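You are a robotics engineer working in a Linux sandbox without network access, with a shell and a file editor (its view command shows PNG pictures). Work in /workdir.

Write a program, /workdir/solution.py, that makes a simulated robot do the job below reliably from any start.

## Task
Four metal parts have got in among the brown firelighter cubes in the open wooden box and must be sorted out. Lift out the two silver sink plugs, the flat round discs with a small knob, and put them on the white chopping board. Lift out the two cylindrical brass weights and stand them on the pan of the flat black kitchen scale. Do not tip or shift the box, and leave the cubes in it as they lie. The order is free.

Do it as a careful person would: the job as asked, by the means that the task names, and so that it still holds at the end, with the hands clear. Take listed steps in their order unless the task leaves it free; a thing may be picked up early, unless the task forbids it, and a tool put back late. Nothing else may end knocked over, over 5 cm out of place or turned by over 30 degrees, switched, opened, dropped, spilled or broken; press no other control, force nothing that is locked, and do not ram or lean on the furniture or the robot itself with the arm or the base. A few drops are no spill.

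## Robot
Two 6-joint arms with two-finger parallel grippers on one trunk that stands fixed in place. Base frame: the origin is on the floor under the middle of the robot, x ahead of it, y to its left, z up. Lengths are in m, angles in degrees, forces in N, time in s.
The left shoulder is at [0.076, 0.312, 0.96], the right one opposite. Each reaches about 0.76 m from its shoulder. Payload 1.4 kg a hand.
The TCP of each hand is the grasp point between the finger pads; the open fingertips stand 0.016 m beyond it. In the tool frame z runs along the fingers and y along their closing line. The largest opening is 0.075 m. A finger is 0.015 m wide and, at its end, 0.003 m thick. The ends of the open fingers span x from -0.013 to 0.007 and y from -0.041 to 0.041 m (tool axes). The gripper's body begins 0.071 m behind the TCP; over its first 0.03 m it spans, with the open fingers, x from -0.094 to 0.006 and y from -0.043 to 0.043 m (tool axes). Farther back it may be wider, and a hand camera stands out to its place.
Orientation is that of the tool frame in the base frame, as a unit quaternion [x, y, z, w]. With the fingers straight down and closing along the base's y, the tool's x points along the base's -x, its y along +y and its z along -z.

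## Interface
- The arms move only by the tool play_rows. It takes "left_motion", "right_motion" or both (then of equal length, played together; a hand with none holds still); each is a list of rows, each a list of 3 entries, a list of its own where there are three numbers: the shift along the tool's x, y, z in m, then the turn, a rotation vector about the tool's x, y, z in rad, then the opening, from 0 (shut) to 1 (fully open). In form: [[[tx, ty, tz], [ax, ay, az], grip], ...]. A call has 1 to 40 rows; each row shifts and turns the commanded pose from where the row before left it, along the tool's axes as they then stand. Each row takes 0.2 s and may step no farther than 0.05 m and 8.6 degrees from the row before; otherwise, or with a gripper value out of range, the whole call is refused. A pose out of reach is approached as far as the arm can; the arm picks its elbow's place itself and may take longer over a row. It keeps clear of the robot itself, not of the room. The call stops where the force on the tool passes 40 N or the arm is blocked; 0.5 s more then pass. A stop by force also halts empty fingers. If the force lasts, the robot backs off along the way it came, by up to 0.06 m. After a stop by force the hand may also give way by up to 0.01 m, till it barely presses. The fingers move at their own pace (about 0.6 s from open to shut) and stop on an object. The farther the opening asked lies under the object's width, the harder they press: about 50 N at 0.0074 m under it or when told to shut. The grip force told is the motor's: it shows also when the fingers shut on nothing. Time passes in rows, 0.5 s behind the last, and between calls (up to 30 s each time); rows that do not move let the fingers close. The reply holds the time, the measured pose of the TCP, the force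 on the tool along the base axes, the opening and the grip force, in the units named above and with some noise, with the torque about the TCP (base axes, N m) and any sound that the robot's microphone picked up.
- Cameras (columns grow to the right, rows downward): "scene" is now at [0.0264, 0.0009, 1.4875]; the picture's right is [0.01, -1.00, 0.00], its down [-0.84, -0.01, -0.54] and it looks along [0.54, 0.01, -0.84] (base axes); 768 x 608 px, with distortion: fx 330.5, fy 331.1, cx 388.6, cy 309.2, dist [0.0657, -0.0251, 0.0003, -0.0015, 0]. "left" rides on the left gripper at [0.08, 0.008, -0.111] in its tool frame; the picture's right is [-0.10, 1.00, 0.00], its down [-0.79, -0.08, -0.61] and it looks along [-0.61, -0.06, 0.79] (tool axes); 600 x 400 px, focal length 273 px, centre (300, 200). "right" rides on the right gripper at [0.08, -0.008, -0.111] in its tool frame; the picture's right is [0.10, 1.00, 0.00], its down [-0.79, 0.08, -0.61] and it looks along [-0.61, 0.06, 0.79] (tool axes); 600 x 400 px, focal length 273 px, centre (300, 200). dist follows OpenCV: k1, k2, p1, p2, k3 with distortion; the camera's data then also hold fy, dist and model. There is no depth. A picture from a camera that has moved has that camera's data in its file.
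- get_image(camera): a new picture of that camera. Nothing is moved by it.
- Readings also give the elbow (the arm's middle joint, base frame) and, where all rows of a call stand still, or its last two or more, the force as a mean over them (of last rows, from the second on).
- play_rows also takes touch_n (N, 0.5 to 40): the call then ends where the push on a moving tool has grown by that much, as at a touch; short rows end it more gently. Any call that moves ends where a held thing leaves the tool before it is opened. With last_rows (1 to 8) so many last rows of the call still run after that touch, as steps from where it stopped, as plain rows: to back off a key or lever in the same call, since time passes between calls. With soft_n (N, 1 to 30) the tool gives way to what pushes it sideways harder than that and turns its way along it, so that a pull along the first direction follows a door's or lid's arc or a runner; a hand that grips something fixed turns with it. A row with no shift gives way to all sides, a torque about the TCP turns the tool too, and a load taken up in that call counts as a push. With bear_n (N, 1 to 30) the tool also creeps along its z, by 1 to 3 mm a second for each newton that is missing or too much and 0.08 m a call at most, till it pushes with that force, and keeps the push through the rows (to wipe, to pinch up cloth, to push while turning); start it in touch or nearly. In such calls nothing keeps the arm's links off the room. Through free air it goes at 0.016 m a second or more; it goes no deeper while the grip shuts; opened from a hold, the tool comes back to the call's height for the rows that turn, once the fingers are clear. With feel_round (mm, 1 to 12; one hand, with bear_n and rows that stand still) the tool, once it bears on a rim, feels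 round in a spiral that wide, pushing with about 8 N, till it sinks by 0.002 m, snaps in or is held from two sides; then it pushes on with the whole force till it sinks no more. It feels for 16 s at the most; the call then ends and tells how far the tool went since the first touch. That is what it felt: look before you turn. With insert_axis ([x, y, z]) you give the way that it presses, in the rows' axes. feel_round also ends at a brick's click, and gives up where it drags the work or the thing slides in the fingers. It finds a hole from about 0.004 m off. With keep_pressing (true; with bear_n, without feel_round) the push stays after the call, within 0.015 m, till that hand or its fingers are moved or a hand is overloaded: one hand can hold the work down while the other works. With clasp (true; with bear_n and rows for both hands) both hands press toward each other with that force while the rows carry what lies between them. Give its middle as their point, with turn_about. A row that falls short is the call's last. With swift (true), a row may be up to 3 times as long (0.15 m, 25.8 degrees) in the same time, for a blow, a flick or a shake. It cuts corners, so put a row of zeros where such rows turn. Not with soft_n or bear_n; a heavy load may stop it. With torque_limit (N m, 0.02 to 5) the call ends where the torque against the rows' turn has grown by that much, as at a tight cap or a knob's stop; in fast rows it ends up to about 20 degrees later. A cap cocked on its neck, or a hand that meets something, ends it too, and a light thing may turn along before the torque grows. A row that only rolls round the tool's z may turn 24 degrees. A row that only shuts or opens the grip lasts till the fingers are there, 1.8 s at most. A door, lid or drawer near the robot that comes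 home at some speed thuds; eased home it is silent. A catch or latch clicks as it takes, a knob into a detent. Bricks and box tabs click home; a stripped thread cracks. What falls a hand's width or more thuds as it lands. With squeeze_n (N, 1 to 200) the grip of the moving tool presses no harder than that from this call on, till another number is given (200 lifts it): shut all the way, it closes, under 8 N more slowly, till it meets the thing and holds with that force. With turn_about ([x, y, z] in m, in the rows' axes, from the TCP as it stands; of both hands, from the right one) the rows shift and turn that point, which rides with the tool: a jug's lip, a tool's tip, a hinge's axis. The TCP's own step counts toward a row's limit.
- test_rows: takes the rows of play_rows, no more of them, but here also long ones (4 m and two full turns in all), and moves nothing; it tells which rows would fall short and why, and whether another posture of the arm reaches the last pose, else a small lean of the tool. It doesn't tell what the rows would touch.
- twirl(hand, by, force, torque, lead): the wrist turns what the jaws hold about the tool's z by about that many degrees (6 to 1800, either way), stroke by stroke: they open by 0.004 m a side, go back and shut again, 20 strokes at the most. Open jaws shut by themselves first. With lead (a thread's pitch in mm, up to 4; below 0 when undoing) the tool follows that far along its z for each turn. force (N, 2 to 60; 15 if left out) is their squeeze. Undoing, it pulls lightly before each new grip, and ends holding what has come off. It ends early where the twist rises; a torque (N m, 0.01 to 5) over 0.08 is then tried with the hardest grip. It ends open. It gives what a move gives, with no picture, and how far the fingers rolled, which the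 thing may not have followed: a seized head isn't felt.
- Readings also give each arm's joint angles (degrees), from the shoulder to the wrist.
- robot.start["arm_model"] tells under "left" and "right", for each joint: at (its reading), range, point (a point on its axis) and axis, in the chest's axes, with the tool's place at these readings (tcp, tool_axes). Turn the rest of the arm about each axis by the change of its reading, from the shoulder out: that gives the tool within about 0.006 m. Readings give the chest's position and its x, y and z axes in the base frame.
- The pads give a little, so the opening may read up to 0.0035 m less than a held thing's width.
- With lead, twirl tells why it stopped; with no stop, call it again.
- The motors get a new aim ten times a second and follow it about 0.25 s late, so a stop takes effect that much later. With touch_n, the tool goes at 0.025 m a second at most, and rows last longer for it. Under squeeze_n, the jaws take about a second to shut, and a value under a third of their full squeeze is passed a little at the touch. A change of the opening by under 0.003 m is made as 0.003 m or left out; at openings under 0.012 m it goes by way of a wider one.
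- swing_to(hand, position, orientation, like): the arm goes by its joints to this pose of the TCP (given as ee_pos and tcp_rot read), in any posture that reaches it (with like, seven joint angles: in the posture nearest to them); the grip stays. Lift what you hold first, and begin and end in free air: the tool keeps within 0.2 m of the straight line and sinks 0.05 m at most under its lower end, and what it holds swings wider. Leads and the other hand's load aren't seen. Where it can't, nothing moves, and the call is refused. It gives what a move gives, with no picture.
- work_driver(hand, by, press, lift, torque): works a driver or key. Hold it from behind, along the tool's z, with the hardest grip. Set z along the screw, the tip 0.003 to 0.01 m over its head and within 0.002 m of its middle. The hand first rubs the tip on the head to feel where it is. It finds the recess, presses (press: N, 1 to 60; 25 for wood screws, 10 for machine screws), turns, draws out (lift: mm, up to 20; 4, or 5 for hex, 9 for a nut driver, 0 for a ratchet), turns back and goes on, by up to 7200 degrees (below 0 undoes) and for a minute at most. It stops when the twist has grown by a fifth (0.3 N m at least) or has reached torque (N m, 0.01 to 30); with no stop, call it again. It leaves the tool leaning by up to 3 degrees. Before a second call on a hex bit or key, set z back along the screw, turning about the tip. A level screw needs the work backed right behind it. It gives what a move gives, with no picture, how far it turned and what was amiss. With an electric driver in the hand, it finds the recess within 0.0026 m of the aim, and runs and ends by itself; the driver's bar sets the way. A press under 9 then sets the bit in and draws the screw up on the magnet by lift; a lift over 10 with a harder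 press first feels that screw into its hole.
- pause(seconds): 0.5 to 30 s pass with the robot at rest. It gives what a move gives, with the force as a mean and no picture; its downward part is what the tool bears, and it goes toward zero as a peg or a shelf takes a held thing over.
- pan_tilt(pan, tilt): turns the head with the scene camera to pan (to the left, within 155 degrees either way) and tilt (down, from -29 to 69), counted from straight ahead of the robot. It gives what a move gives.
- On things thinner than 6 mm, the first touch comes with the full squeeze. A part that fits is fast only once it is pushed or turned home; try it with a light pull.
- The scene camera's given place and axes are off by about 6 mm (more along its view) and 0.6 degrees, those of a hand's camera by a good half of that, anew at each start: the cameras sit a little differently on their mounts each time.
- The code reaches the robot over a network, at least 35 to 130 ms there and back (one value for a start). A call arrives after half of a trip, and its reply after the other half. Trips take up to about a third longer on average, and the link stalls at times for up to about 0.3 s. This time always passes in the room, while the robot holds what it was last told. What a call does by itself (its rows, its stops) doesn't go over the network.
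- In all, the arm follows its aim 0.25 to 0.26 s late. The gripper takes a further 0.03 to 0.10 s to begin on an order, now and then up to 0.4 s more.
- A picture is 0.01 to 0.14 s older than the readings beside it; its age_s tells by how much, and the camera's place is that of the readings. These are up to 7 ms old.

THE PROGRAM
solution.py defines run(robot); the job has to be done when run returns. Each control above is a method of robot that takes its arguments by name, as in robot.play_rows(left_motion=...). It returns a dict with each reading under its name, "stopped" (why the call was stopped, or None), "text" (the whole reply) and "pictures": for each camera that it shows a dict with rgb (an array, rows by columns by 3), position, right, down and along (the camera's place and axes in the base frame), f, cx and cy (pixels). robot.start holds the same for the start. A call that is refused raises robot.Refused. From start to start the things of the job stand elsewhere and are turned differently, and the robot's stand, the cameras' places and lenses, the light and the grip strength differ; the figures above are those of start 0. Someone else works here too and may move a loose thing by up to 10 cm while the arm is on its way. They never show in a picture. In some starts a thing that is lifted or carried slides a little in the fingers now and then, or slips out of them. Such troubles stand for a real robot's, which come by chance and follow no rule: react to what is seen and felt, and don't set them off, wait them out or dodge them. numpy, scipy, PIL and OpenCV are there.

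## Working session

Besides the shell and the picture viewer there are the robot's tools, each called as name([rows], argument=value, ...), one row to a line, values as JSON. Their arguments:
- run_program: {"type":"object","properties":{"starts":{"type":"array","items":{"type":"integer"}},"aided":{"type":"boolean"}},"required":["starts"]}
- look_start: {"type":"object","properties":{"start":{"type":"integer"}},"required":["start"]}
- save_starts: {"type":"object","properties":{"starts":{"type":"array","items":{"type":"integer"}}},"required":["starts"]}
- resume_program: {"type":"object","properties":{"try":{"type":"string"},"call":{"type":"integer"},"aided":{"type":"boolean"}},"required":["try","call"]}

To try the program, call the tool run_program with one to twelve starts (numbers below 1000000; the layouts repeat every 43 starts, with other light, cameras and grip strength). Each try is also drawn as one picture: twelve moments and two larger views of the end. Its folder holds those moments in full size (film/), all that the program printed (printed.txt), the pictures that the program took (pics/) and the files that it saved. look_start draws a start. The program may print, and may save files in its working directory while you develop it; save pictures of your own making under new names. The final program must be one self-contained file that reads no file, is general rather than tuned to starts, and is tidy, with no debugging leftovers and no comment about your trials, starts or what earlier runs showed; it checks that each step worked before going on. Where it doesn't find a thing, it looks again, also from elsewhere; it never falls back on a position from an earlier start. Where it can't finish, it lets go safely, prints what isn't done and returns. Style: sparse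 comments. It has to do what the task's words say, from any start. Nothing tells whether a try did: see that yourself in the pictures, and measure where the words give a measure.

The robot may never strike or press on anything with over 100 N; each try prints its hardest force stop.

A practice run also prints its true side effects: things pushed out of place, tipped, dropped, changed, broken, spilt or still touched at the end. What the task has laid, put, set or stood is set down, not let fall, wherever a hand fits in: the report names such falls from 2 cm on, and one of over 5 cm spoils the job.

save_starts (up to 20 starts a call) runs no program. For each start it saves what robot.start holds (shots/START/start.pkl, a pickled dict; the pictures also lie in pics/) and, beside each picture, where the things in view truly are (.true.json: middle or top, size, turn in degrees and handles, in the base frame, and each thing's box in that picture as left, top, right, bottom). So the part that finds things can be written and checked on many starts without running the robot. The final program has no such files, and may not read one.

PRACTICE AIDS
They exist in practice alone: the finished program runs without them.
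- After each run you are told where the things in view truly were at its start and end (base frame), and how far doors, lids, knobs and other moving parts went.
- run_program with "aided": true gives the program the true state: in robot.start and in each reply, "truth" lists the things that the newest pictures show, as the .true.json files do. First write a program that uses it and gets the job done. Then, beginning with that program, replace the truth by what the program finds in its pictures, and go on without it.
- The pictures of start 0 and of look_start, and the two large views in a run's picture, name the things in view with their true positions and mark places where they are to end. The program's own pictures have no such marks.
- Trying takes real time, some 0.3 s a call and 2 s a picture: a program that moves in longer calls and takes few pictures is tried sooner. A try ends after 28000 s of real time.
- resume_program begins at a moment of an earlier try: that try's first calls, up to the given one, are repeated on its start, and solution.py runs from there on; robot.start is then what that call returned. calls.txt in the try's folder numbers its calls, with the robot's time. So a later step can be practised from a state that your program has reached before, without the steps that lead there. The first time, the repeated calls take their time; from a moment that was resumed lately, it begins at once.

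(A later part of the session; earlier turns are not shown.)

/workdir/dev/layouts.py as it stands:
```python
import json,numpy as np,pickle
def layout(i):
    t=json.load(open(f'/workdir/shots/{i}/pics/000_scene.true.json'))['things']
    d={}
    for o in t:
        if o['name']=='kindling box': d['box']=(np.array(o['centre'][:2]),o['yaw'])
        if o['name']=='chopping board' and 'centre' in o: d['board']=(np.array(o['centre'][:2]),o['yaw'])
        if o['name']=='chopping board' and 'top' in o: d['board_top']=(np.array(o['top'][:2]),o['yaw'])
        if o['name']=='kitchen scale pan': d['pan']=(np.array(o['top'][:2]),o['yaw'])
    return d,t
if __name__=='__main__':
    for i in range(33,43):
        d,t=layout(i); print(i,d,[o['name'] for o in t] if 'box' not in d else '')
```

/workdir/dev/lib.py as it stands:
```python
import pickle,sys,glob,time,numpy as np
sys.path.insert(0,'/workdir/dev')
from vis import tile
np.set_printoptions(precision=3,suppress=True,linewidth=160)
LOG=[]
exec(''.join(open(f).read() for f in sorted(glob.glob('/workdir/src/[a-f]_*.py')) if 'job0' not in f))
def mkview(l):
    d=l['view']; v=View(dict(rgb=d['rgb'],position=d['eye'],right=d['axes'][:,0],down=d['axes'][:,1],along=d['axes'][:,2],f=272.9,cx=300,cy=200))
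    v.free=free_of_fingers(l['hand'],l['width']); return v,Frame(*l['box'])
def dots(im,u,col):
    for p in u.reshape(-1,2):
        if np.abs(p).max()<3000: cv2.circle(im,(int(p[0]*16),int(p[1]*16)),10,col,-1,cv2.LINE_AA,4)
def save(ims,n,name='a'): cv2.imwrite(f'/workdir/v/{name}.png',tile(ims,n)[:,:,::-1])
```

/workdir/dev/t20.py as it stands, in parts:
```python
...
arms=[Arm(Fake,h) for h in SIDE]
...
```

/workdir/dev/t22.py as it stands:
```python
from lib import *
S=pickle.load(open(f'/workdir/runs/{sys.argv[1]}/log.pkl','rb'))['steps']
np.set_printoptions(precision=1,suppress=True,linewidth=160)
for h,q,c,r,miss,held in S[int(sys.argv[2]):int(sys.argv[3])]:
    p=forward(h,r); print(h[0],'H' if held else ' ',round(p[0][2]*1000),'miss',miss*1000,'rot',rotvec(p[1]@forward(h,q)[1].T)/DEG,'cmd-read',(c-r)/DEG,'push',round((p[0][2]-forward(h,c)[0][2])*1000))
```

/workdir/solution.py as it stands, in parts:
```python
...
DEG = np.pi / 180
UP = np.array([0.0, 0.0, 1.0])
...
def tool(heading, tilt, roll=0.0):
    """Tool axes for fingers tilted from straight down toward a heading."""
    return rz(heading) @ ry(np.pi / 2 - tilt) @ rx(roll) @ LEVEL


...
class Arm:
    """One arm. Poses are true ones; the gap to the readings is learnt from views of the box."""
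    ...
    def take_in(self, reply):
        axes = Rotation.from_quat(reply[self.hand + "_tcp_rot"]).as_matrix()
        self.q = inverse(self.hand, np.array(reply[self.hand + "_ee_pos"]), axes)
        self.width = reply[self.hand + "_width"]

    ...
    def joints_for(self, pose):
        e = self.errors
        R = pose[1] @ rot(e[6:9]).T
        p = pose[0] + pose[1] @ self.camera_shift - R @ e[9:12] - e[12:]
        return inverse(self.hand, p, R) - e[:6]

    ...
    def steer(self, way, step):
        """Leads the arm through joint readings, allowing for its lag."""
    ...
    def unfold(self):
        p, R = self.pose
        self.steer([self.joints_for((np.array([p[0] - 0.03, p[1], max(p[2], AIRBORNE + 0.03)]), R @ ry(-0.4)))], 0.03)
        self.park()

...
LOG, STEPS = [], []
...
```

```bash
cd /workdir; python dev/t22.py 015_start31 0 200 2>&1 | head -220
```

```text
l   1053 miss [-0.3 -1.2  3.7] rot [-0.1 -0.4  0.4] cmd-read [-0.4 -0.2 -0.2 -0.2 -0.6 -0.5] push -3
l   1053 miss [0.1 0.1 2.9] rot [-0.1 -0.2 -0.4] cmd-read [-0.2 -0.1  0.1 -0.4 -0.3 -0.1] push 0
l   1052 miss [ 1.  -0.3  0.8] rot [-0.1 -0.1 -0.2] cmd-read [-0.1 -0.1  0.3 -0.3 -0.   0. ] push 0
l   1038 miss [ 0.6 -0.5 -1.3] rot [-0.   0.1 -0. ] cmd-read [-0.1 -0.4  0.3 -0.2  0.   0. ] push -1
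l   1026 miss [ 0.1  0.9 -1.4] rot [ 0.   0.4 -0. ] cmd-read [ 0.1 -0.6  0.4 -0.4  0.3  0.1] push -2
l   1016 miss [-0.4  0.4  0.4] rot [ 0.1  0.2 -0. ] cmd-read [ 0.1 -0.6  0.7 -0.8  0.3  0.2] push -2
l   1004 miss [-0.4  0.3  0.4] rot [-0.1 -0.3 -0. ] cmd-read [ 0.1 -0.3  0.3 -0.5  0.3  0.2] push -2
l   996 miss [-0.3 -0.6  4.7] rot [-0.1 -0.5 -0. ] cmd-read [-0.   0.2  0.5 -0.7  0.2  0.2] push 3
l   984 miss [-0.2 -0.6  2.9] rot [-0.2 -0.6  0. ] cmd-read [-0.1  0.8  0.1 -0.2  0.1  0.1] push 6
l   970 miss [-0.1  0.7 -2.9] rot [-0.1  0.2  0.1] cmd-read [ 0.   0.6 -0.2  0.1  0.3  0.1] push 3
l   970 miss [ 1.3 -0.7  2.8] rot [ 0.  -0.2  0.1] cmd-read [-0.1  0.6  0.4 -0.3  0.1  0. ] push 6
l   962 miss [-1.3  0.5 -1.5] rot [0.1 0.2 0.3] cmd-read [-0.2  0.6  0.1 -0.3 -0.2 -0.2] push 5
l   959 miss [-0.6  0.7 -1.3] rot [0.1 0.3 0. ] cmd-read [-0.1  0.5  0.2 -0.6 -0.1 -0.2] push 3
l   958 miss [-0.6  0.3 -1.9] rot [ 0.1  0.5 -0. ] cmd-read [-0.   0.2  0.3 -0.9 -0.1 -0.2] push 1
l   960 miss [ 1.2 -1.  -0.3] rot [-0.  -0.2 -0. ] cmd-read [-0.1 -0.   0.4 -0.6 -0.1 -0.2] push 1
l   959 miss [ 0.6 -0.6 -1.1] rot [-0. -0. -0.] cmd-read [-0.2 -0.2  0.3 -0.3 -0.1 -0.2] push 0
l H 960 miss [ 0.9  0.5 -3.6] rot [0.  0.1 0.1] cmd-read [-0.1 -0.6  0.   0.3 -0.1 -0.2] push -4
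l H 960 miss [-4.1  1.8 -7. ] rot [ 0.4  1.3 -0. ] cmd-read [-0.  -1.  -0.5 -0.2 -0.  -0.1] push -11
l H 970 miss [-2.2  0.1 -2.9] rot [ 0.2  0.7 -0.1] cmd-read [-0.1 -1.2 -0.6 -0.6  0.  -0.1] push -14
l H 980 miss [-1.   0.2 -0.7] rot [0.1 0.1 0. ] cmd-read [-0.1 -1.1 -0.8 -0.6 -0.  -0.1] push -15
l H 991 miss [ 1.   0.1 -0.3] rot [-0.1 -0.4 -0. ] cmd-read [-0.  -1.  -1.2  0.1  0.  -0. ] push -15
l H 1004 miss [-1.  -0.2  1.3] rot [ 0.1  0.2 -0.1] cmd-read [-0.1 -1.  -0.9 -0.5 -0.   0. ] push -14
l H 1015 miss [0.8 0.3 0.1] rot [-0.   0.1 -0. ] cmd-read [-0.  -1.2 -0.6 -0.7  0.1  0.1] push -14
l H 1027 miss [ 0.2 -0.5 -0.1] rot [0.1 0.1 0. ] cmd-read [-0.1 -1.3 -0.3 -0.8  0.   0.1] push -14
l H 1040 miss [0.4 0.3 0.4] rot [-0.1 -0.4  0.1] cmd-read [-0.1 -1.  -0.8 -0.3 -0.   0.1] push -14
l H 1053 miss [-0.8  1.2  2. ] rot [-0.  -0.2 -0. ] cmd-read [ 0.1 -0.7 -0.8 -0.4  0.1  0.2] push -12
l H 1055 miss [-0.9 -0.2  3.3] rot [-0.1 -0.3 -0.2] cmd-read [ 0.1 -0.3 -0.6 -0.7  0.3  0.3] push -8
l H 1066 miss [-3.2 -1.2 12.1] rot [-0.4 -0.9  0.2] cmd-read [-0.2  0.3 -0.9 -0.4 -0.2 -0.4] push -5
l H 1056 miss [ 0.  -0.7  2.6] rot [ 0.  -0.3 -0.3] cmd-read [-0.3  0.4 -0.6 -0.5 -0.  -0.2] push -2
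l H 1033 miss [ 0.5  0.7 -8.5] rot [ 0.3  0.8 -0.1] cmd-read [-0.2 -0.3 -1.  -0.3  0.   0. ] push -11
l H 1023 miss [ 0.5  0.4 -6.1] rot [ 0.3  0.7 -0.1] cmd-read [-0.1 -1.2 -0.4 -0.7  0.   0.2] push -17
l H 1031 miss [-0.9  0.2 13.8] rot [-0.5 -1.5 -0.1] cmd-read [-0.1  0.6 -1.1 -0.2  0.2  0.2] push -3
l H 995 miss [ 0.8  0.  -9.6] rot [ 0.2  1.  -0.1] cmd-read [-0.1 -0.7 -0.5 -0.5  0.3  0.3] push -12
l H 988 miss [-1.3 -0.1 -6.6] rot [0.2 1.2 0. ] cmd-read [-0.1 -1.9  0.6 -1.8  0.3  0.2] push -19
l H 989 miss [0.4 0.4 1.4] rot [ 0.  -0.4  0.3] cmd-read [-0.1 -1.5  0.1 -1.3 -0.   0. ] push -18
l H 983 miss [0.8 0.4 1.3] rot [ 0.  -0.4  0.3] cmd-read [-0.2 -1.3 -0.1 -1.  -0.3 -0.1] push -17
l H 977 miss [ 0.1 -0.5 -0.1] rot [ 0.1 -0.   0. ] cmd-read [-0.2 -1.4 -0.  -1.  -0.5 -0.1] push -17
l H 974 miss [-0.7 -0.1 -0.1] rot [ 0.   0.1 -0.1] cmd-read [-0.2 -1.3 -0.1 -1.1 -0.4 -0.1] push -17
l H 974 miss [ 0.1 -0.3  2.6] rot [-0.  -0.1 -0.1] cmd-read [-0.2 -1.3  0.3 -1.4 -0.3  0. ] push -14
l H 974 miss [ 1.6 -0.5  5.2] rot [-0.2 -1.   0.1] cmd-read [-0.3 -0.6 -0.1 -0.6 -0.4 -0.1] push -9
l   988 miss [ 0.9 -0.5 10.5] rot [-0.4 -1.3  0.1] cmd-read [-0.3  0.6 -0.5 -0.  -0.5 -0.2] push 2
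l   985 miss [ 1.1 -0.1  3.1] rot [-0.3 -0.7  0.1] cmd-read [-0.3  1.2 -1.3  0.9 -0.4 -0.2] push 5
l   986 miss [ 0.8 -0.2 -0.8] rot [-0.1  0.1 -0. ] cmd-read [-0.2  0.7 -0.7  0.6 -0.2 -0.3] push 5
l   997 miss [ 0.6 -0.1  1.6] rot [ 0.  -0.1  0. ] cmd-read [-0.2  0.6 -0.1  0.3 -0.3 -0.3] push 6
l   1004 miss [-1.   0.6 -1.6] rot [-0.   0.2 -0. ] cmd-read [-0.2  0.8 -0.8  0.5 -0.2 -0.3] push 5
l   1018 miss [0.2 0.6 1. ] rot [0.1 0.1 0. ] cmd-read [-0.1  0.3  0.5 -0.3 -0.2 -0.2] push 6
l   1015 miss [  0.3   0.5 -14.1] rot [ 0.3  1.5 -0.1] cmd-read [ 0.  -0.9  0.2 -0.3 -0.  -0.2] push -9
l   1044 miss [-0.8 -0.   2. ] rot [ 0.  -0.2 -0. ] cmd-read [-0.  -0.5 -0.2 -0.2 -0.1 -0.2] push -7
l   1067 miss [ 0.2  0.3 12.7] rot [-0.4 -1.4 -0. ] cmd-read [ 0.   0.3  0.7 -0.3  0.  -0.1] push 6
l   1064 miss [-2.5 -0.1  8.2] rot [-0.7 -0.8  0.1] cmd-read [-0.2  0.7 -0.8  0.1 -0.1 -0.3] push 1
l   1058 miss [ 0.2 -0.9  2.5] rot [-0.2 -0.2 -0.1] cmd-read [-0.2  0.8 -0.5  0.  -0.  -0.3] push 3
l   1058 miss [ 0.6 -0.8  1.8] rot [-0.2 -0.4 -0.2] cmd-read [-0.3  0.9 -0.5  0.4 -0.  -0.1] push 5
l   1042 miss [-0.2  0.2 -1.2] rot [ 0.3  0.5 -0.2] cmd-read [-0.2  0.5  0.1 -0.4  0.2  0. ] push 4
l   1028 miss [ 0.4 -0.2 -3.7] rot [0.4 0.7 0.1] cmd-read [-0.3 -0.3  0.8 -1.1  0.1 -0.1] push 0
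l   1013 miss [ 0.3 -0.9 -6.6] rot [ 0.4  0.7 -0. ] cmd-read [-0.3 -1.2  1.  -1.2  0.1 -0.1] push -7
l   1009 miss [0.2 0.8 0.5] rot [-0.4 -0.5  0.1] cmd-read [-0.2 -0.6 -0.  -0.2  0.2 -0.2] push -6
l   999 miss [-0.4  0.5  3. ] rot [-0.4 -0.5  0. ] cmd-read [-0.1  0.  -0.6  0.3  0.2 -0.2] push -3
l   994 miss [ 0.1 -0.6  8.4] rot [-0.4 -0.7  0. ] cmd-read [-0.2  0.8 -0.2  0.   0.2 -0.3] push 6
l   979 miss [-0.5  0.9  1.5] rot [0.1 0.1 0. ] cmd-read [-0.2  0.9 -0.  -0.4  0.1 -0.2] push 7
l   971 miss [ 0.3 -0.1 -0.8] rot [0.1 0.1 0. ] cmd-read [-0.2  0.8  0.1 -0.4  0.  -0.2] push 6
l   968 miss [-0.1  0.   0.2] rot [0.2 0.1 0.2] cmd-read [-0.3  0.6  0.4 -0.9 -0.2 -0.3] push 6
l   962 miss [-0.4 -0.8 -3. ] rot [-0.  -0.1 -0. ] cmd-read [-0.4  0.6 -0.2 -0.1 -0.3 -0.4] push 3
l   962 miss [-0.   0.8 -2.9] rot [ 0.  -0.1  0.2] cmd-read [-0.4  0.6 -1.   0.7 -0.4 -0.4] push 0
l   962 miss [-1.7  0.6 -2.9] rot [ 0.   0.4 -0.2] cmd-read [-0.3  0.6 -1.5  0.8 -0.1 -0.4] push -3
l   965 miss [ 0.  -0.1  0.4] rot [-0.2  0.1 -0.1] cmd-read [-0.2  0.6 -1.4  0.7  0.2 -0.4] push -2
l H 969 miss [-0.4  0.2  0.9] rot [ 0.1  0.4 -0.1] cmd-read [-0.1  0.5 -0.7 -0.2  0.4 -0.4] push -1
l H 971 miss [ 1.4  1.4 -1. ] rot [ 0.3 -0.1  0.3] cmd-read [-0.1  0.3 -0.6 -0.1  0.1 -0.3] push -2
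l H 971 miss [-0.6  0.3 -6.5] rot [ 0.3  0.4 -0. ] cmd-read [-0.1 -0.2 -1.3  0.4  0.  -0.2] push -9
l H 982 miss [-0.3  0.4 -3.3] rot [0.5 0.6 0. ] cmd-read [-0.1 -0.8 -0.8 -0.2 -0.  -0.1] push -13
l H 994 miss [-0.1 -0.2 -2.1] rot [ 0.1  0.  -0.1] cmd-read [-0.1 -0.9 -1.   0.1 -0.1 -0.1] push -15
l H 1009 miss [ 0.7 -0.3  0.7] rot [ 0.  -0.1 -0.1] cmd-read [-0.1 -1.  -0.7 -0.  -0.   0.1] push -14
l H 1021 miss [-0.  -0.5  1.2] rot [-0.  -0.2 -0.1] cmd-read [-0.2 -0.9 -0.7 -0.  -0.1  0.2] push -13
l H 1035 miss [0.  0.4 2.9] rot [-0.2 -0.4  0.1] cmd-read [-0.2 -0.6 -0.8  0.1 -0.1  0.2] push -10
l H 1052 miss [-0.4  0.3  7.7] rot [-0.4 -0.7  0. ] cmd-read [-0.2  0.1 -0.4 -0.1 -0.1  0.2] push -2
l H 1057 miss [-0.8  0.4  1.3] rot [-0.3 -0.3 -0.1] cmd-read [-0.1  0.7 -1.2  0.5  0.1  0.2] push 0
l H 1056 miss [-0.  -0.7  0.6] rot [-0.   0.2  0.1] cmd-read [-0.2  0.4 -0.4 -0.1  0.1 -0. ] push 0
l H 1080 miss [-0.6  1.5 19.4] rot [-1.5 -1.2  0.1] cmd-read [ 0.1  0.2  0.3 -0.6  0.2 -0.2] push 3
l H 1058 miss [-0.9  0.  -2.6] rot [ 0.1  0.2 -0.1] cmd-read [ 0.1  0.5 -0.6 -0.2  0.3 -0.2] push 0
l H 1045 miss [-1.1  0.4 -3.5] rot [ 0.5  0.3 -0.1] cmd-read [ 0.   0.4 -1.1 -0.2  0.3 -0.1] push -4
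l H 1042 miss [ 0.5 -1.   5.8] rot [-0.5 -1.  -0. ] cmd-read [-0.1  1.2 -1.7  0.7 -0.1  0.1] push 2
l H 1020 miss [-1.2  0.1 -3.3] rot [ 0.5  0.4 -0.1] cmd-read [-0.2  0.9 -1.5  0.2 -0.1  0.2] push -1
l H 1008 miss [ 0.2 -0.3 -3.7] rot [ 0.3  0.3 -0.1] cmd-read [-0.2  0.2 -0.9 -0.2 -0.   0.3] push -5
l H 1007 miss [-0.  -0.9  7.5] rot [-0.9 -0.7  0.1] cmd-read [-0.2  1.4 -2.   0.8 -0.1  0.1] push 3
l H 979 miss [-1.5  0.3 -9.5] rot [0.9 1.1 0.1] cmd-read [-0.3  0.2 -1.3 -0.1 -0.1 -0.1] push -7
l H 976 miss [ 1.  -1.7 -5.5] rot [0.4 0.3 0.1] cmd-read [-0.4 -1.1  0.1 -0.7 -0.3 -0.2] push -13
l H 975 miss [-0.1  0.9 -0.8] rot [0.1 0.3 0.1] cmd-read [-0.3 -1.3  0.3 -1.1 -0.2 -0.3] push -13
l H 973 miss [ 0.1 -0.2  1.8] rot [-0.4 -0.1 -0.2] cmd-read [-0.2 -0.8 -0.3 -0.5  0.1 -0.3] push -12
l H 972 miss [-0.2 -0.2  3.8] rot [-0.5 -0.1 -0.2] cmd-read [-0.2 -0.3 -0.6 -0.3  0.5 -0.3] push -8
l H 972 miss [-0.  -0.8  6.5] rot [-0.6 -0.3 -0.2] cmd-read [-0.1  0.3 -0.4 -0.4  0.8 -0.3] push -1
l   975 miss [0.9 0.5 3.7] rot [-0.2 -0.7  0.4] cmd-read [-0.2  1.  -1.3  0.4  0.2 -0.3] push 3
l   978 miss [1.7 0.1 2.5] rot [-0.2 -0.6  0.3] cmd-read [-0.2  1.4 -1.8  1.1 -0.1 -0.3] push 6
l   980 miss [ 0.5 -0.6 -1.6] rot [ 0.3  0.2 -0.1] cmd-read [-0.2  0.6 -0.5  0.4 -0.1 -0.2] push 4
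l   984 miss [ 0.1  0.2 -4.8] rot [ 0.3  0.5 -0.1] cmd-read [-0.1  0.1 -0.4  0.3  0.1 -0.2] push -1
l   1005 miss [-1.   1.   5.6] rot [-0.4 -0.3  0. ] cmd-read [-0.1  1.3 -1.6  0.8  0.1 -0.2] push 5
l   1001 miss [  0.7  -1.  -10.7] rot [ 0.8  1.1 -0.1] cmd-read [-0.  -0.8  0.5 -0.5  0.4 -0.2] push -6
l   1018 miss [-0.4  0.4 -6. ] rot [ 0.5  0.4 -0. ] cmd-read [-0.  -0.9 -0.4 -0.1  0.4 -0.2] push -12
l   1044 miss [0.9 0.3 7.6] rot [-0.8 -1.   0.1] cmd-read [-0.   0.3 -1.6  1.   0.2 -0.1] push -4
l   1045 miss [-0.3  0.2 -2.9] rot [0.3 0.5 0.2] cmd-read [ 0.  -0.3 -0.8  0.3  0.2 -0.4] push -8
l   1058 miss [-0.5  1.  -2.1] rot [ 0.2  0.2 -0.1] cmd-read [ 0.1 -0.  -1.6  0.5  0.3 -0.3] push -10
l   1062 miss [-0.8 -0.4  5.6] rot [-0.9 -0.1 -0. ] cmd-read [ 0.2 -0.1  0.1 -0.5  0.6 -0.4] push -2
l   1060 miss [ 0.2 -0.2  3.4] rot [-0.4 -0.6  0.2] cmd-read [ 0.1  0.4 -0.  -0.2  0.5 -0.6] push 2
l   1059 miss [0.9 0.5 2.2] rot [ 0.2 -0.7 -0.1] cmd-read [ 0.1  0.7 -0.2  0.3  0.2 -0.2] push 4
l   1044 miss [-0.3  1.1 -0.2] rot [ 0.4  0.3 -0. ] cmd-read [ 0.2  0.5  0.1 -0.3  0.1  0. ] push 4
l   1029 miss [ 0.2  1.  -3.9] rot [0.3 0.1 0.1] cmd-read [ 0.2  0.3 -0.4  0.2 -0.1  0.2] push 0
l   1023 miss [-0.3  0.1  2.1] rot [ 0.3  0.1 -0.2] cmd-read [ 0.1  0.2  0.3 -0.7 -0.1  0.4] push 2
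l   1010 miss [ 0.5 -0.3  1.1] rot [-0.1 -0.2  0. ] cmd-read [ 0.1  0.2  0.4 -0.7 -0.2  0.4] push 3
l   997 miss [-0.7 -0.1  0. ] rot [-0.1 -0.2  0. ] cmd-read [ 0.   0.5  0.  -0.4 -0.3  0.3] push 3
l   989 miss [ 0.2 -1.1  1.8] rot [-0.2 -0.5  0. ] cmd-read [-0.1  0.8 -0.2  0.1 -0.4  0.2] push 5
l   979 miss [-0.5  0.   0.1] rot [0.1 0.1 0.1] cmd-read [-0.2  0.9 -0.2 -0.1 -0.6  0.1] push 5
l   973 miss [ 0.1 -0.3  0. ] rot [0.1 0.1 0.1] cmd-read [-0.2  0.7  0.  -0.2 -0.7  0. ] push 5
l   967 miss [-0.5 -1.  -2.2] rot [-0.5  0.3 -0.3] cmd-read [-0.1  0.6 -0.3  0.2 -0.  -0.1] push 3
l   966 miss [-0.4 -0.8  0.2] rot [-0.3  0.3 -0.4] cmd-read [ 0.   0.6 -0.1 -0.1  0.6 -0. ] push 3
l H 966 miss [ 0.1 -0.2 -2.4] rot [-0.2  0.1 -0. ] cmd-read [ 0.1  0.4 -0.5  0.3  0.9 -0.1] push 1
l H 966 miss [-1.7  0.6 -6.2] rot [0.4 0.5 0.1] cmd-read [ 0.   0.  -1.1  0.7  0.7 -0.2] push -6
l H 970 miss [-6.4  3.9 -8.4] rot [ 1.2  2.3 -0.1] cmd-read [ 0.1 -0.6 -1.  -1.3  0.8  0. ] push -15
l H 977 miss [-2.   1.7 -9.2] rot [0.9 0.8 0.2] cmd-read [-0.  -1.2 -1.8 -1.   0.2  0.1] push -25
l H 999 miss [ 2.4 -0.5  2. ] rot [-0.1 -0.4 -0.1] cmd-read [ 0.  -1.4 -1.4 -0.9  0.2  0.2] push -23
l H 1009 miss [-0.  -0.  -0.2] rot [ 0.1 -0.  -0. ] cmd-read [-0.  -1.4 -1.4 -0.8  0.1  0.3] push -23
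l H 1021 miss [0.6 0.  0.5] rot [ 0.1 -0.2 -0. ] cmd-read [-0.  -1.4 -1.4 -0.7  0.   0.4] push -22
l H 1033 miss [-0.5  0.1 -0.1] rot [ 0.1 -0.1 -0. ] cmd-read [-0.1 -1.2 -1.6 -0.6 -0.1  0.5] push -22
l H 1047 miss [-0.3  0.3  2.3] rot [-0.3 -0.2 -0. ] cmd-read [ 0.  -0.9 -1.7 -0.5  0.1  0.4] push -20
l H 1063 miss [-0.4  0.5  6.5] rot [-0.5 -0.5  0.1] cmd-read [ 0.1 -0.4 -1.1 -1.   0.3  0.2] push -13
l H 1063 miss [-0.1 -0.7  5.8] rot [-0.6 -0.6 -0. ] cmd-read [ 0.1  0.1 -0.8 -1.   0.5  0.1] push -7
l H 1064 miss [-7.2  0.3  3.2] rot [ 0.2  0.7 -0.2] cmd-read [-0.2  0.3 -2.1 -0.9  0.  -0. ] push -15
l H 1063 miss [-0.3  0.1  2.2] rot [-0. -0.  0.] cmd-read [-0.2  0.1 -1.1 -1.6 -0.  -0. ] push -12
l H 1039 miss [ 1.2 -0.7 -9.8] rot [0.3 1.  0. ] cmd-read [-0.2 -1.3 -0.4 -2.1  0.  -0.1] push -22
l H 1040 miss [-1.1  0.5  4. ] rot [-0.2 -0.7  0.1] cmd-read [-0.2  0.3 -2.8 -0.6 -0.  -0.1] push -18
l H 1030 miss [ 2.9 -0.8  5.7] rot [-0.3 -0.9  0.1] cmd-read [-0.2 -0.2 -1.1 -0.9 -0.1 -0.2] push -12
l H 1003 miss [-0.9  0.7 -8.8] rot [0.4 1.1 0.1] cmd-read [-0.2 -0.9 -1.1 -1.2 -0.1 -0.3] push -21
l H 1005 miss [0.1 0.6 2.9] rot [-0.1 -0.1  0.1] cmd-read [-0.1 -1.  -0.4 -1.8 -0.1 -0.3] push -18
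l H 984 miss [-0.3 -0.9 -9.4] rot [ 0.4  0.8 -0.3] cmd-read [-0.2 -1.8 -0.6 -1.7  0.1 -0.1] push -28
l H 989 miss [-0.2 -0.3  0.9] rot [-0.  -0.1 -0.2] cmd-read [-0.2 -1.7 -0.7 -1.6  0.2  0. ] push -27
l H 984 miss [-0.1  0.7  0. ] rot [ 0.2 -0.   0. ] cmd-read [-0.2 -1.6 -0.9 -1.6  0.1  0.1] push -27
l H 983 miss [ 0.2 -0.6  2.2] rot [ 0.1 -0.4  0. ] cmd-read [-0.3 -1.3 -0.9 -1.4 -0.2  0.2] push -25
l H 983 miss [1.1 0.7 4.6] rot [-0.4 -0.6 -0.1] cmd-read [-0.1 -0.9 -1.  -1.1  0.1  0.3] push -20
l   1005 miss [ 7.1 -1.6 19.8] rot [-1.1 -3.1  0.1] cmd-read [-0.   0.2 -0.4  0.5  0.1  0.3] push 1
l   996 miss [ 0.7 -0.2  7.3] rot [-0.3 -0.8 -0. ] cmd-read [-0.   0.9 -0.4  0.7  0.1  0.3] push 9
l   989 miss [-1.4  0.2 -5.2] rot [0.  0.5 0. ] cmd-read [-0.   1.1 -1.7  1.3  0.2  0.2] push 3
l   1002 miss [0.4 0.  0.3] rot [-0.   0.2 -0.1] cmd-read [ 0.   0.6 -0.5  0.6  0.3  0.2] push 4
l   1001 miss [  1.5  -0.4 -10.7] rot [ 0.3  1.1 -0.1] cmd-read [ 0.1 -1.3  1.1 -0.3  0.4  0.2] push -7
l   1017 miss [-0.8  1.4 -7.4] rot [0.4 1.  0.1] cmd-read [ 0.2 -2.1  1.3 -0.9  0.4  0.1] push -15
l   1037 miss [-1.6 -0.1  0.9] rot [-0.  -0.3  0. ] cmd-read [ 0.1 -0.8 -1.   0.4  0.2  0.1] push -14
l   1050 miss [-1.3  0.3  0.8] rot [0.  0.  0.1] cmd-read [ 0.  -0.3 -1.7  0.5  0.1  0.1] push -13
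l   1075 miss [ 0.6  1.  13.9] rot [-0.5 -1.5  0.3] cmd-read [ 0.1  0.5 -0.7  0.4 -0.1 -0. ] push 1
l   1051 miss [ 0.6 -2.3  0.4] rot [-0.2 -0.3 -0.8] cmd-read [-0.2 -0.3 -0.7  0.5  0.4  0.5] push -6
l   1051 miss [-0.7  1.   0.7] rot [0.3 0.  0.2] cmd-read [-0.2 -0.3 -0.6  0.2  0.1  0.4] push -5
l   1052 miss [-0.5  1.5  1.6] rot [-0.  -0.1  0.2] cmd-read [-0.  -0.  -0.6  0.1  0.1  0.4] push -3
l   1041 miss [ 2.2 -0.3  2.6] rot [-0.  -0.2  0.2] cmd-read [-0.  -0.4  0.5 -0.4 -0.   0.3] push -1
l   1022 miss [ 0.5  0.6 -4.5] rot [0.  0.3 0.3] cmd-read [ 0.1 -0.7 -0.1  0.1 -0.1  0.1] push -5
l   1015 miss [-0.1  0.   0.8] rot [ 0.  -0.1  0. ] cmd-read [ 0.  -0.6 -0.1  0.1 -0.2  0.1] push -5
l   1003 miss [ 0.8 -0.7  0.4] rot [ 0.  -0.1 -0.1] cmd-read [-0.1 -0.7  0.1  0.2 -0.3  0.1] push -4
l   993 miss [ 0.  -0.8  2.3] rot [-0.1  0.1 -0.1] cmd-read [-0.1 -0.8  0.8 -0.5 -0.2  0. ] push -2
l   979 miss [-0.5  0.6 -1.1] rot [-0.1  0.1  0. ] cmd-read [-0.  -0.8  0.5 -0.4  0.   0.1] push -3
l   973 miss [ 0.  -0.7  0.5] rot [-0.2 -0.1 -0.1] cmd-read [-0.  -0.6  0.4 -0.2  0.2  0.1] push -2
l   967 miss [-0.1  0.4  0.9] rot [-0.2 -0.1  0.1] cmd-read [ 0.1 -0.4  0.3 -0.2  0.4  0. ] push -1
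l   967 miss [ 1.4 -0.4  4.1] rot [-0.1 -0.5  0. ] cmd-read [ 0.1 -0.2  0.8 -0.4  0.4 -0. ] push 3
l   958 miss [-1.9 -0.1 -1.1] rot [ 0.1 -0.  -0. ] cmd-read [-0.   0.2  0.1 -0.1  0.2 -0. ] push 2
l   958 miss [-1.8  0.2 -1.7] rot [ 0.1 -0.   0.1] cmd-read [-0.1  0.5 -0.7  0.4  0.  -0.1] push 0
l   959 miss [0.7 0.2 0.1] rot [-0.   0.2  0.2] cmd-read [-0.1  0.2 -0.2 -0.   0.  -0.2] push 0
l H 960 miss [ 0.4  0.2 -2.4] rot [ 0.1  0.2 -0. ] cmd-read [-0.  -0.2 -0.2  0.1 -0.  -0.1] push -2
l H 964 miss [-1.   0.8 -2.5] rot [ 0.2  0.6 -0. ] cmd-read [ 0.  -0.6 -0.2 -0.2 -0.1 -0. ] push -5
l H 968 miss [-0.4 -0.5 -3.9] rot [ 0.2  0.5 -0.2] cmd-read [-0.1 -1.  -0.4  0.  -0.1  0.1] push -9
l H 979 miss [ 0.   0.3 -0.9] rot [ 0.1  0.5 -0. ] cmd-read [-0.1 -1.4  0.  -0.4 -0.1  0.1] push -10
l H 991 miss [-0.4  0.   0.7] rot [-0.2 -0.5 -0.1] cmd-read [-0.  -0.9 -0.7  0.2  0.   0.2] push -10
l H 1004 miss [-0.1 -0.3  1.8] rot [-0.2 -0.6 -0.1] cmd-read [-0.  -0.3 -1.1  0.7  0.1  0.3] push -7
l H 1021 miss [-0.9  0.8  6.8] rot [-0.1 -0.4  0. ] cmd-read [ 0.1  0.2 -0.2 -0.2  0.2  0.4] push 0
l H 1027 miss [ 0.7 -0.1  0.3] rot [-0.2 -0.5 -0. ] cmd-read [ 0.1  0.5 -0.7  0.5  0.3  0.4] push 0
l H 1038 miss [-0.7 -0.6 -0. ] rot [-0.   0.5  0. ] cmd-read [ 0.1  0.2 -0.2 -0.2  0.3  0.3] push 0
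l H 1052 miss [ 0.8 -0.6  1.3] rot [ 0.  -0.1  0. ] cmd-read [-0.   0.   0.3 -0.4  0.2  0.1] push 1
l H 1051 miss [ 1.  -0.4  1.1] rot [ 0.1 -0.1  0.1] cmd-read [-0.1 -0.2  0.8 -0.6  0.   0. ] push 2
l H 1067 miss [ 1.3  1.7 13.3] rot [-0.9 -1.7  0.6] cmd-read [ 0.2  0.2 -0.5  0.2 -0.2 -0.3] push 0
l H 1054 miss [-0.7 -0.3  1.2] rot [ 0.2  0.3 -0.2] cmd-read [ 0.1 -1.   2.2 -1.6 -0.3 -0.2] push 1
l H 1030 miss [ -0.5   0.  -11. ] rot [ 0.4  1.2 -0.3] cmd-read [ 0.2 -1.1 -0.1 -0.4  0.1  0. ] push -11
l H 1028 miss [-0.3 -1.1 -0.4] rot [-0.   0.1 -0.3] cmd-read [ 0.1 -1.4  0.4 -0.7  0.3  0.2] push -11
l H 1026 miss [-0.2 -0.7  8.7] rot [-0.5 -0.9 -0.2] cmd-read [ 0.1 -0.9  1.4 -1.2  0.4  0.3] push -2
l H 998 miss [-0.7  0.7 -6.4] rot [0.3 0.5 0.1] cmd-read [ 0.1 -0.9 -0.  -0.5  0.4  0.2] push -8
l H 990 miss [ 0.1  0.1 -2. ] rot [0.4 0.4 0.1] cmd-read [ 0.  -1.6  0.8 -1.1  0.2  0.2] push -11
l H 983 miss [-0.3 -0.1  0.6] rot [-0.  -0.1  0. ] cmd-read [ 0.  -1.4  0.6 -1.   0.1  0.1] push -10
l H 975 miss [0.7 0.9 0.4] rot [-0.1 -0.2  0.2] cmd-read [ 0.1 -1.1  0.2 -0.6  0.1  0.1] push -9
l H 967 miss [-0.5 -0.3 -1.3] rot [-0.  -0.1  0. ] cmd-read [ 0.  -0.8 -0.6  0.   0.  -0. ] push -11
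l H 968 miss [1.1 0.6 2.9] rot [-0.1 -0.2  0.2] cmd-read [ 0.2 -0.8 -0.1 -0.3 -0.  -0. ] push -8
l H 965 miss [ 0.6 -1.5  3.3] rot [-0.2 -0.1 -0.2] cmd-read [ 0.1 -1.   1.1 -1.   0.2 -0. ] push -4
l H 963 miss [ 0.7 -1.5  3.8] rot [-0.3 -0.5  0. ] cmd-read [-0.  -0.8  1.3 -1.   0.1 -0.1] push 0
l H 963 miss [ 0.8 -0.4  6.6] rot [-0.6 -0.8 -0.1] cmd-read [ 0.1  0.1  1.1 -0.7  0.3 -0.1] push 7
l   962 miss [-1.   0.1 -2.7] rot [-0.1  0.   0. ] cmd-read [ 0.   0.5 -0.2  0.3  0.4 -0.2] push 4
l   968 miss [-1.5  0.8 -0.5] rot [-0.1  0.1 -0. ] cmd-read [ 0.1  0.9 -1.   0.6  0.5 -0.2] push 3
l   974 miss [ 0.9 -0.4 -0.3] rot [0.4 0.1 0. ] cmd-read [-0.   0.2  0.3 -0.3  0.2 -0.2] push 3
l   975 miss [ 0.1  1.8 -7.2] rot [0.5 0.4 0. ] cmd-read [ 0.1 -0.1 -0.7  0.3 -0.   0.1] push -4
l   1001 miss [0.3 0.4 8.2] rot [-0.3 -0.8  0. ] cmd-read [ 0.1  0.5  0.  -0.1 -0.2  0.1] push 4
l   1005 miss [ 0.1  0.6 -0.1] rot [-0.1 -0.5 -0.1] cmd-read [ 0.1  1.5 -1.8  1.2 -0.2  0.3] push 4
l   1015 miss [ 0.6 -0.1 -1.3] rot [ 0.   0.2 -0.1] cmd-read [ 0.2  1.  -1.2  0.8  0.   0.4] push 3
l   1027 miss [-0.4 -1.5 -2. ] rot [ 0.1  0.5 -0. ] cmd-read [ 0.  -0.1  0.3 -0.1  0.   0.2] push 1
l   1043 miss [-0.5  0.3  2. ] rot [-0.1 -0.2  0.1] cmd-read [ 0.   0.4 -0.2  0.1 -0.1  0.1] push 3
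l   1045 miss [ 0.9 -0.8 -7.8] rot [0.6 1.1 0. ] cmd-read [-0.  -1.8  2.3 -1.4 -0.1  0.1] push -5
r   1050 miss [-0.5 -0.4 11.7] rot [ 1.2 -1.   0.1] cmd-read [ 0.   0.9 -0.9  0.6  0.2  0.1] push 4
r   1034 miss [-0.7 -0.7 -4. ] rot [-0.3  0.4 -0.1] cmd-read [ 0.   1.  -1.7  0.7  0.2 -0.1] push 0
r   1034 miss [ 0.5  1.1 -2.4] rot [-0.1  0.2 -0.3] cmd-read [-0.   0.  -0.4 -0.1  0.1 -0.5] push -2
r   1031 miss [-0.8  1.1  6.4] rot [-0.1 -0.7  0.3] cmd-read [-0.3  0.2  0.4 -0.2 -0.4  0.1] push 4
r   1016 miss [ 0.  -0.5  2.5] rot [ 0.1 -0.6  0.1] cmd-read [-0.3  1.3 -1.4  1.1 -0.6  0.4] push 7
r   1001 miss [ 0.5 -0.5 -0.6] rot [ 0.1  0.4 -0. ] cmd-read [-0.1  0.8 -0.5  0.4 -0.2  0.3] push 6
```

```bash
cd /workdir; head -60 runs/015_start31/calls.txt | cut -c1-200; sed -n 100,140p runs/015_start31/calls.txt | cut -c1-250; ls dev
```

```text
1 1.4 s play_rows
2 3.2 s play_rows
3 4.7 s play_rows
4 7.0 s play_rows
5 8.2 s pan_tilt
6 8.3 s get_image
7 10.8 s play_rows
8 12.9 s play_rows
9 13.1 s get_image
10 14.7 s play_rows
11 14.8 s get_image
12 16.6 s play_rows
13 16.7 s get_image
14 21.2 s play_rows
15 22.0 s play_rows
16 26.1 s play_rows
17 26.2 s get_image
18 27.5 s play_rows
19 27.6 s get_image
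20 30.2 s play_rows
21 30.3 s get_image
22 34.5 s play_rows
23 43.1 s play_rows
24 46.0 s play_rows
25 46.1 s get_image
26 47.7 s play_rows
27 49.3 s play_rows
28 50.1 s play_rows
29 50.9 s play_rows
30 51.0 s get_image
31 51.9 s play_rows
32 52.9 s play_rows
33 53.9 s play_rows
34 54.9 s play_rows
35 55.9 s play_rows
36 56.9 s play_rows
37 57.9 s play_rows
38 59.0 s play_rows
39 59.8 s play_rows
40 60.6 s play_rows
41 61.4 s play_rows
42 62.2 s play_rows
43 63.1 s play_rows
44 63.9 s play_rows
45 64.9 s play_rows
46 65.7 s play_rows
47 66.5 s play_rows
48 67.6 s play_rows
49 68.6 s play_rows
50 69.6 s play_rows
51 70.6 s play_rows
52 71.7 s play_rows
53 72.7 s play_rows
54 73.7 s play_rows
55 74.8 s play_rows
56 75.6 s play_rows
57 75.7 s get_image
58 81.8 s play_rows
59 82.6 s play_rows
60 82.7 s get_image
100 134.1 s play_rows
101 135.2 s play_rows
102 136.1 s play_rows
103 136.8 s play_rows
104 137.7 s play_rows
105 138.5 s play_rows
106 139.3 s play_rows
107 140.1 s play_rows
108 141.1 s play_rows
109 141.9 s play_rows
110 142.8 s play_rows
111 143.7 s play_rows
112 144.7 s play_rows
113 145.7 s play_rows
114 146.7 s play_rows
115 147.7 s play_rows
116 148.7 s play_rows
117 149.8 s play_rows
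118 150.6 s play_rows
119 151.7 s play_rows
120 151.8 s get_image
121 156.1 s play_rows
122 157.1 s play_rows
123 157.2 s get_image
124 157.3 s get_image
125 158.7 s play_rows
126 159.7 s play_rows
127 160.9 s play_rows
128 162.3 s play_rows
129 163.3 s play_rows
130 164.5 s play_rows
131 165.8 s play_rows
132 167.1 s play_rows
133 168.3 s play_rows
134 169.1 s play_rows
135 169.9 s play_rows
136 170.7 s play_rows
137 171.7 s play_rows
138 172.5 s play_rows
139 173.5 s play_rows
140 174.6 s play_rows
__pycache__
fing.pkl
fit.py
kin.py
kin0.py
layouts.py
lib.py
plan0.py
res1.pkl
t1.py
t10.py
t11.py
t12.py
t13.py
t14.py
t15.py
t16.py
t17.py
t18.py
t19.py
t2.py
t20.py
t21.py
t22.py
t3.py
t4.py
t5.py
t6.py
t7.py
t8.py
t9.py
util.py
vis.py
```

```bash
cd /workdir; cat > dev/exp1.py <<'EOF'

STEPS=[];LOG=[]
def run(robot):
    np.set_printoptions(precision=1,suppress=True,linewidth=160)
    arm=Arm(robot,'left'); arm.unfold()
    R=tool(-10*DEG,40*DEG); p0=np.array([0.62,0.2,1.16])
    def push(): return round(arm.push*1000,1)
    def go(z,step):
        arm.lag=np.zeros(6); arm.steer([arm.joints_for((p0+z*UP,R))],step)
    def wait():
        arm.take_in(robot.pause(seconds=0.5)); return push()
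    for name,dz,step,n,waits in (('12/8',.012,.008,6,2),('12/2',.012,.002,6,2),('12/8 nowait',.012,.008,6,0),('3/8',.003,.008,12,1),('6/8',.006,.008,8,1),('12/1',.012,.001,4,1),('60/4',.06,.004,2,2)):
        go(0,0.04); print(name,'top',push(),wait(),wait())
        out=[]
        for k in list(range(1,n+1))+list(range(n-1,-1,-1)):
            go(-k*dz,step); out.append('/'.join(str(v) for v in [push()]+[wait() for _ in range(waits)]))
        print('  down',*out[:n]); print('  up  ',*out[n:])
EOF
cat src/[a-e]_*.py dev/exp1.py > solution.py
```

```text
(no output)
```

run_program(starts=[31])

```text
start 31: the program crashed; ended at 14 s after 6 calls; force stops 1, the hardest at 40 N; side effects: kindling box is still touched; picture: runs/016_start31/film.png
truly, at the start (base frame, m): plug middle [0.47, 0.238, 0.93], turned 90.0 degrees; chopping board top [0.613, -0.169, 0.919], turned 94.0 degrees; plug middle [0.51, 0.042, 0.93], turned 90.0 degrees; two hundred gram weight middle [0.49, 0.11, 0.94], turned 90.0 degrees; kitchen scale pan top [0.68, 0.122, 0.928], turned 180.0 degrees; hundred gram weight middle [0.49, 0.17, 0.935], turned 90.0 degrees; firelighter cube middle [0.535, 0.24, 0.926], turned 90.0 degrees; firelighter cube middle [0.445, 0.11, 0.926], turned 90.0 degrees; kindling box middle [0.49, 0.14, 0.945], turned -180.0 degrees; firelighter cube middle [0.535, 0.17, 0.926], turned 90.0 degrees; kitchen scale tare button middle [0.625, 0.226, 0.929], slid to -0.0 (shut 0.0, open 0.002); kitchen scale middle [0.68, 0.14, 0.919], turned 180.0 degrees
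truly, at the end (base frame, m): plug middle [0.47, 0.238, 0.93], turned 90.0 degrees; chopping board top [0.613, -0.169, 0.919], turned 94.0 degrees; plug middle [0.51, 0.042, 0.93], turned 90.0 degrees; two hundred gram weight middle [0.49, 0.11, 0.94], turned 90.0 degrees; kitchen scale pan top [0.68, 0.122, 0.928], turned 180.0 degrees; hundred gram weight middle [0.49, 0.17, 0.935], turned 90.0 degrees; firelighter cube middle [0.535, 0.24, 0.926], turned 90.0 degrees; kitchen scale tare button middle [0.625, 0.226, 0.929], slid to -0.0 (shut 0.0, open 0.002); firelighter cube middle [0.535, 0.17, 0.926], turned 90.0 degrees; kindling box middle [0.49, 0.14, 0.945], turned -180.0 degrees; kitchen scale middle [0.68, 0.14, 0.919], turned 180.0 degrees; firelighter cube middle [0.445, 0.11, 0.926], turned 90.0 degrees; chopping board middle [0.613, -0.169, 0.914], turned 91.0 degrees; island chest top drawer middle [0.61, -0.166, 0.785], slid to 0.0 (shut 0.0, open 0.44)
truly, parts that move: kitchen scale tare button slides from 0 (shut) to 2 (open) mm: -0 at the start, -0 to -0 on the way, -0 at the end; island chest top drawer slides from 0 (shut) to 440 (open) mm: 0 at the start, 0 to 0 on the way, 0 at the end
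12/8 top 13.8 -31.1 -44.0
Traceback (most recent call last):
  File "solution.py", line 943, in run
    go(-k*dz,step); out.append('/'.join(str(v) for v in [push()]+[wait() for _ in range(waits)]))
    ~~^^^^^^^^^^^^
  File "solution.py", line 936, in go
    arm.lag=np.zeros(6); arm.steer([arm.joints_for((p0+z*UP,R))],step)
                         ~~~~~~~~~^^^^^^^^^^^^^^^^^^^^^^^^^^^^^^^^^^^^
  File "solution.py", line 623, in steer
    self.run_rows(rows)
    ~~~~~~~~~~~~~^^^^^^
  File "solution.py", line 600, in run_rows
    raise Trouble(f"the {self.hand} arm stopped: {reply['stopped']}")
<run_path>.Trouble: the left arm stopped: stopped in row 3 (left hand): the force on the tool passed its limit at 40 N (the readings are from after the stop); the commanded pose is now the measured one
```

View /workdir/runs/016_start31/film.png

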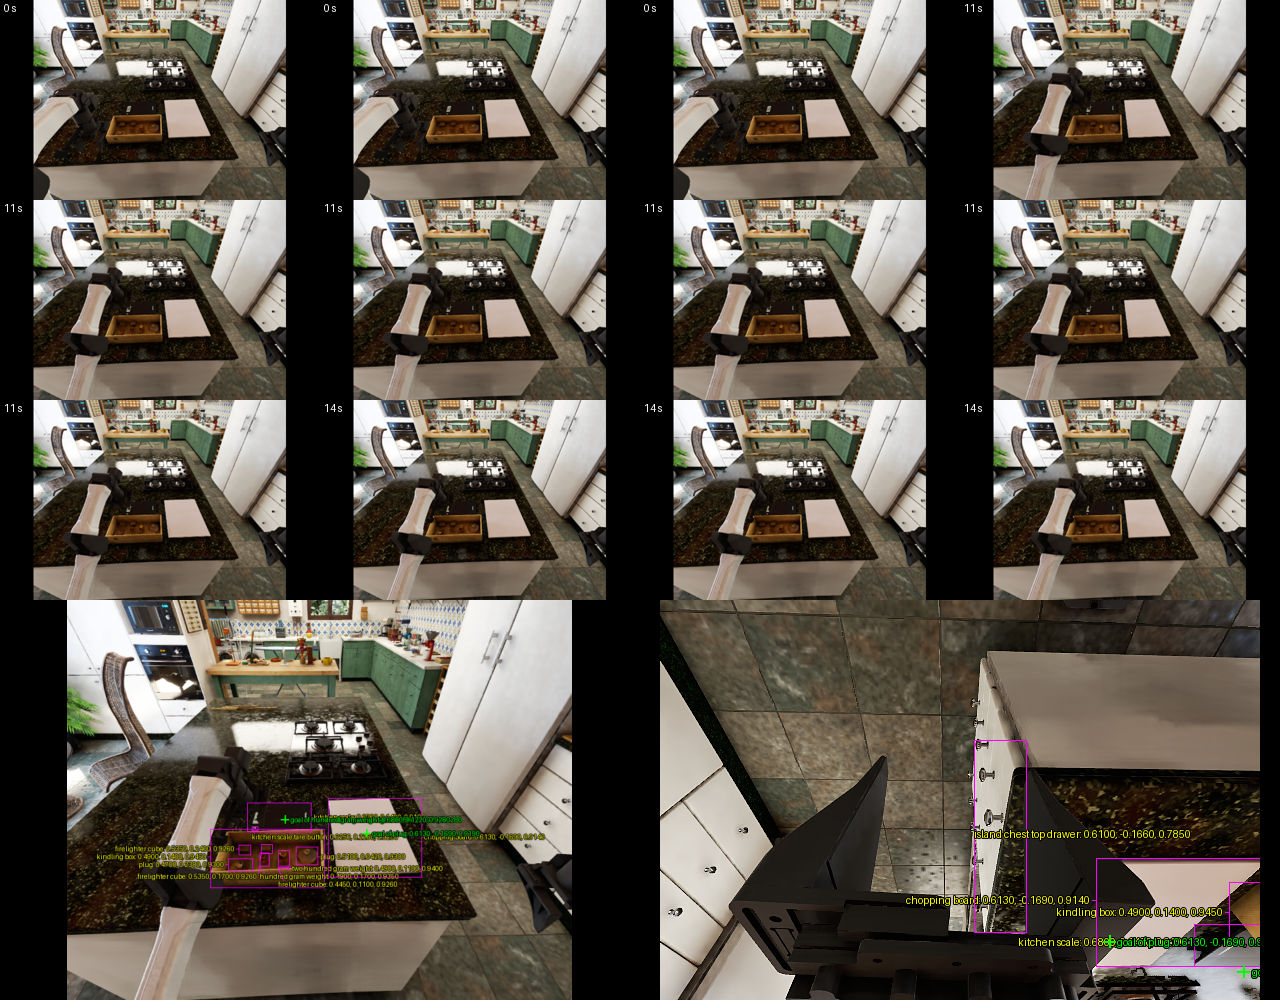

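```bash
cd /workdir; cat > dev/t23.py <<'EOF'
from t20 import *
a=arms[0]
for p0 in ([0.62,0.2,1.16],[0.62,0.2,1.06],[0.55,0.2,1.12],[0.5,0.2,1.12]):
    print(p0,a.joints_for((np.array(p0),tool(-10*DEG,40*DEG)))/DEG)
EOF
python dev/t23.py; cat runs/016_start31/calls.txt
```

```text
[0.62, 0.2, 1.16] [10.143 45.963 13.986 80.051 90.092  0.11 ]
[0.62, 0.2, 1.06] [10.143 53.774 13.986 72.24  90.092  0.11 ]
[0.55, 0.2, 1.12] [11.798 43.873 13.986 82.154 91.155  1.377]
[0.5, 0.2, 1.12] [13.347 20.248 53.88  65.92  92.151  2.565]
1 1.4 s play_rows
2 3.2 s play_rows
3 10.8 s play_rows
4 11.9 s pause
5 13.0 s pause
6 14.2 s play_rows
```

```bash
cd /workdir; sed -i 's/p0=np.array(\[0.62,0.2,1.16\])/p0=np.array([0.48,0.42,1.12])/; s/tool(-10\*DEG,40\*DEG)/tool(15*DEG,40*DEG)/' dev/exp1.py; cat src/[a-e]_*.py dev/exp1.py > solution.py; cat > dev/t23.py <<'EOF'
from t20 import *
a=arms[0]
for p0 in ([0.48,0.42,1.12],[0.48,0.42,1.0]):
    print(p0,a.joints_for((np.array(p0),tool(15*DEG,40*DEG)))/DEG)
EOF
python dev/t23.py
```

```text
[0.48, 0.42, 1.12] [-16.136  16.181  59.475  64.349  89.27   -0.87 ]
[0.48, 0.42, 1.0] [-16.136   9.584  95.983  34.439  89.27   -0.87 ]
```

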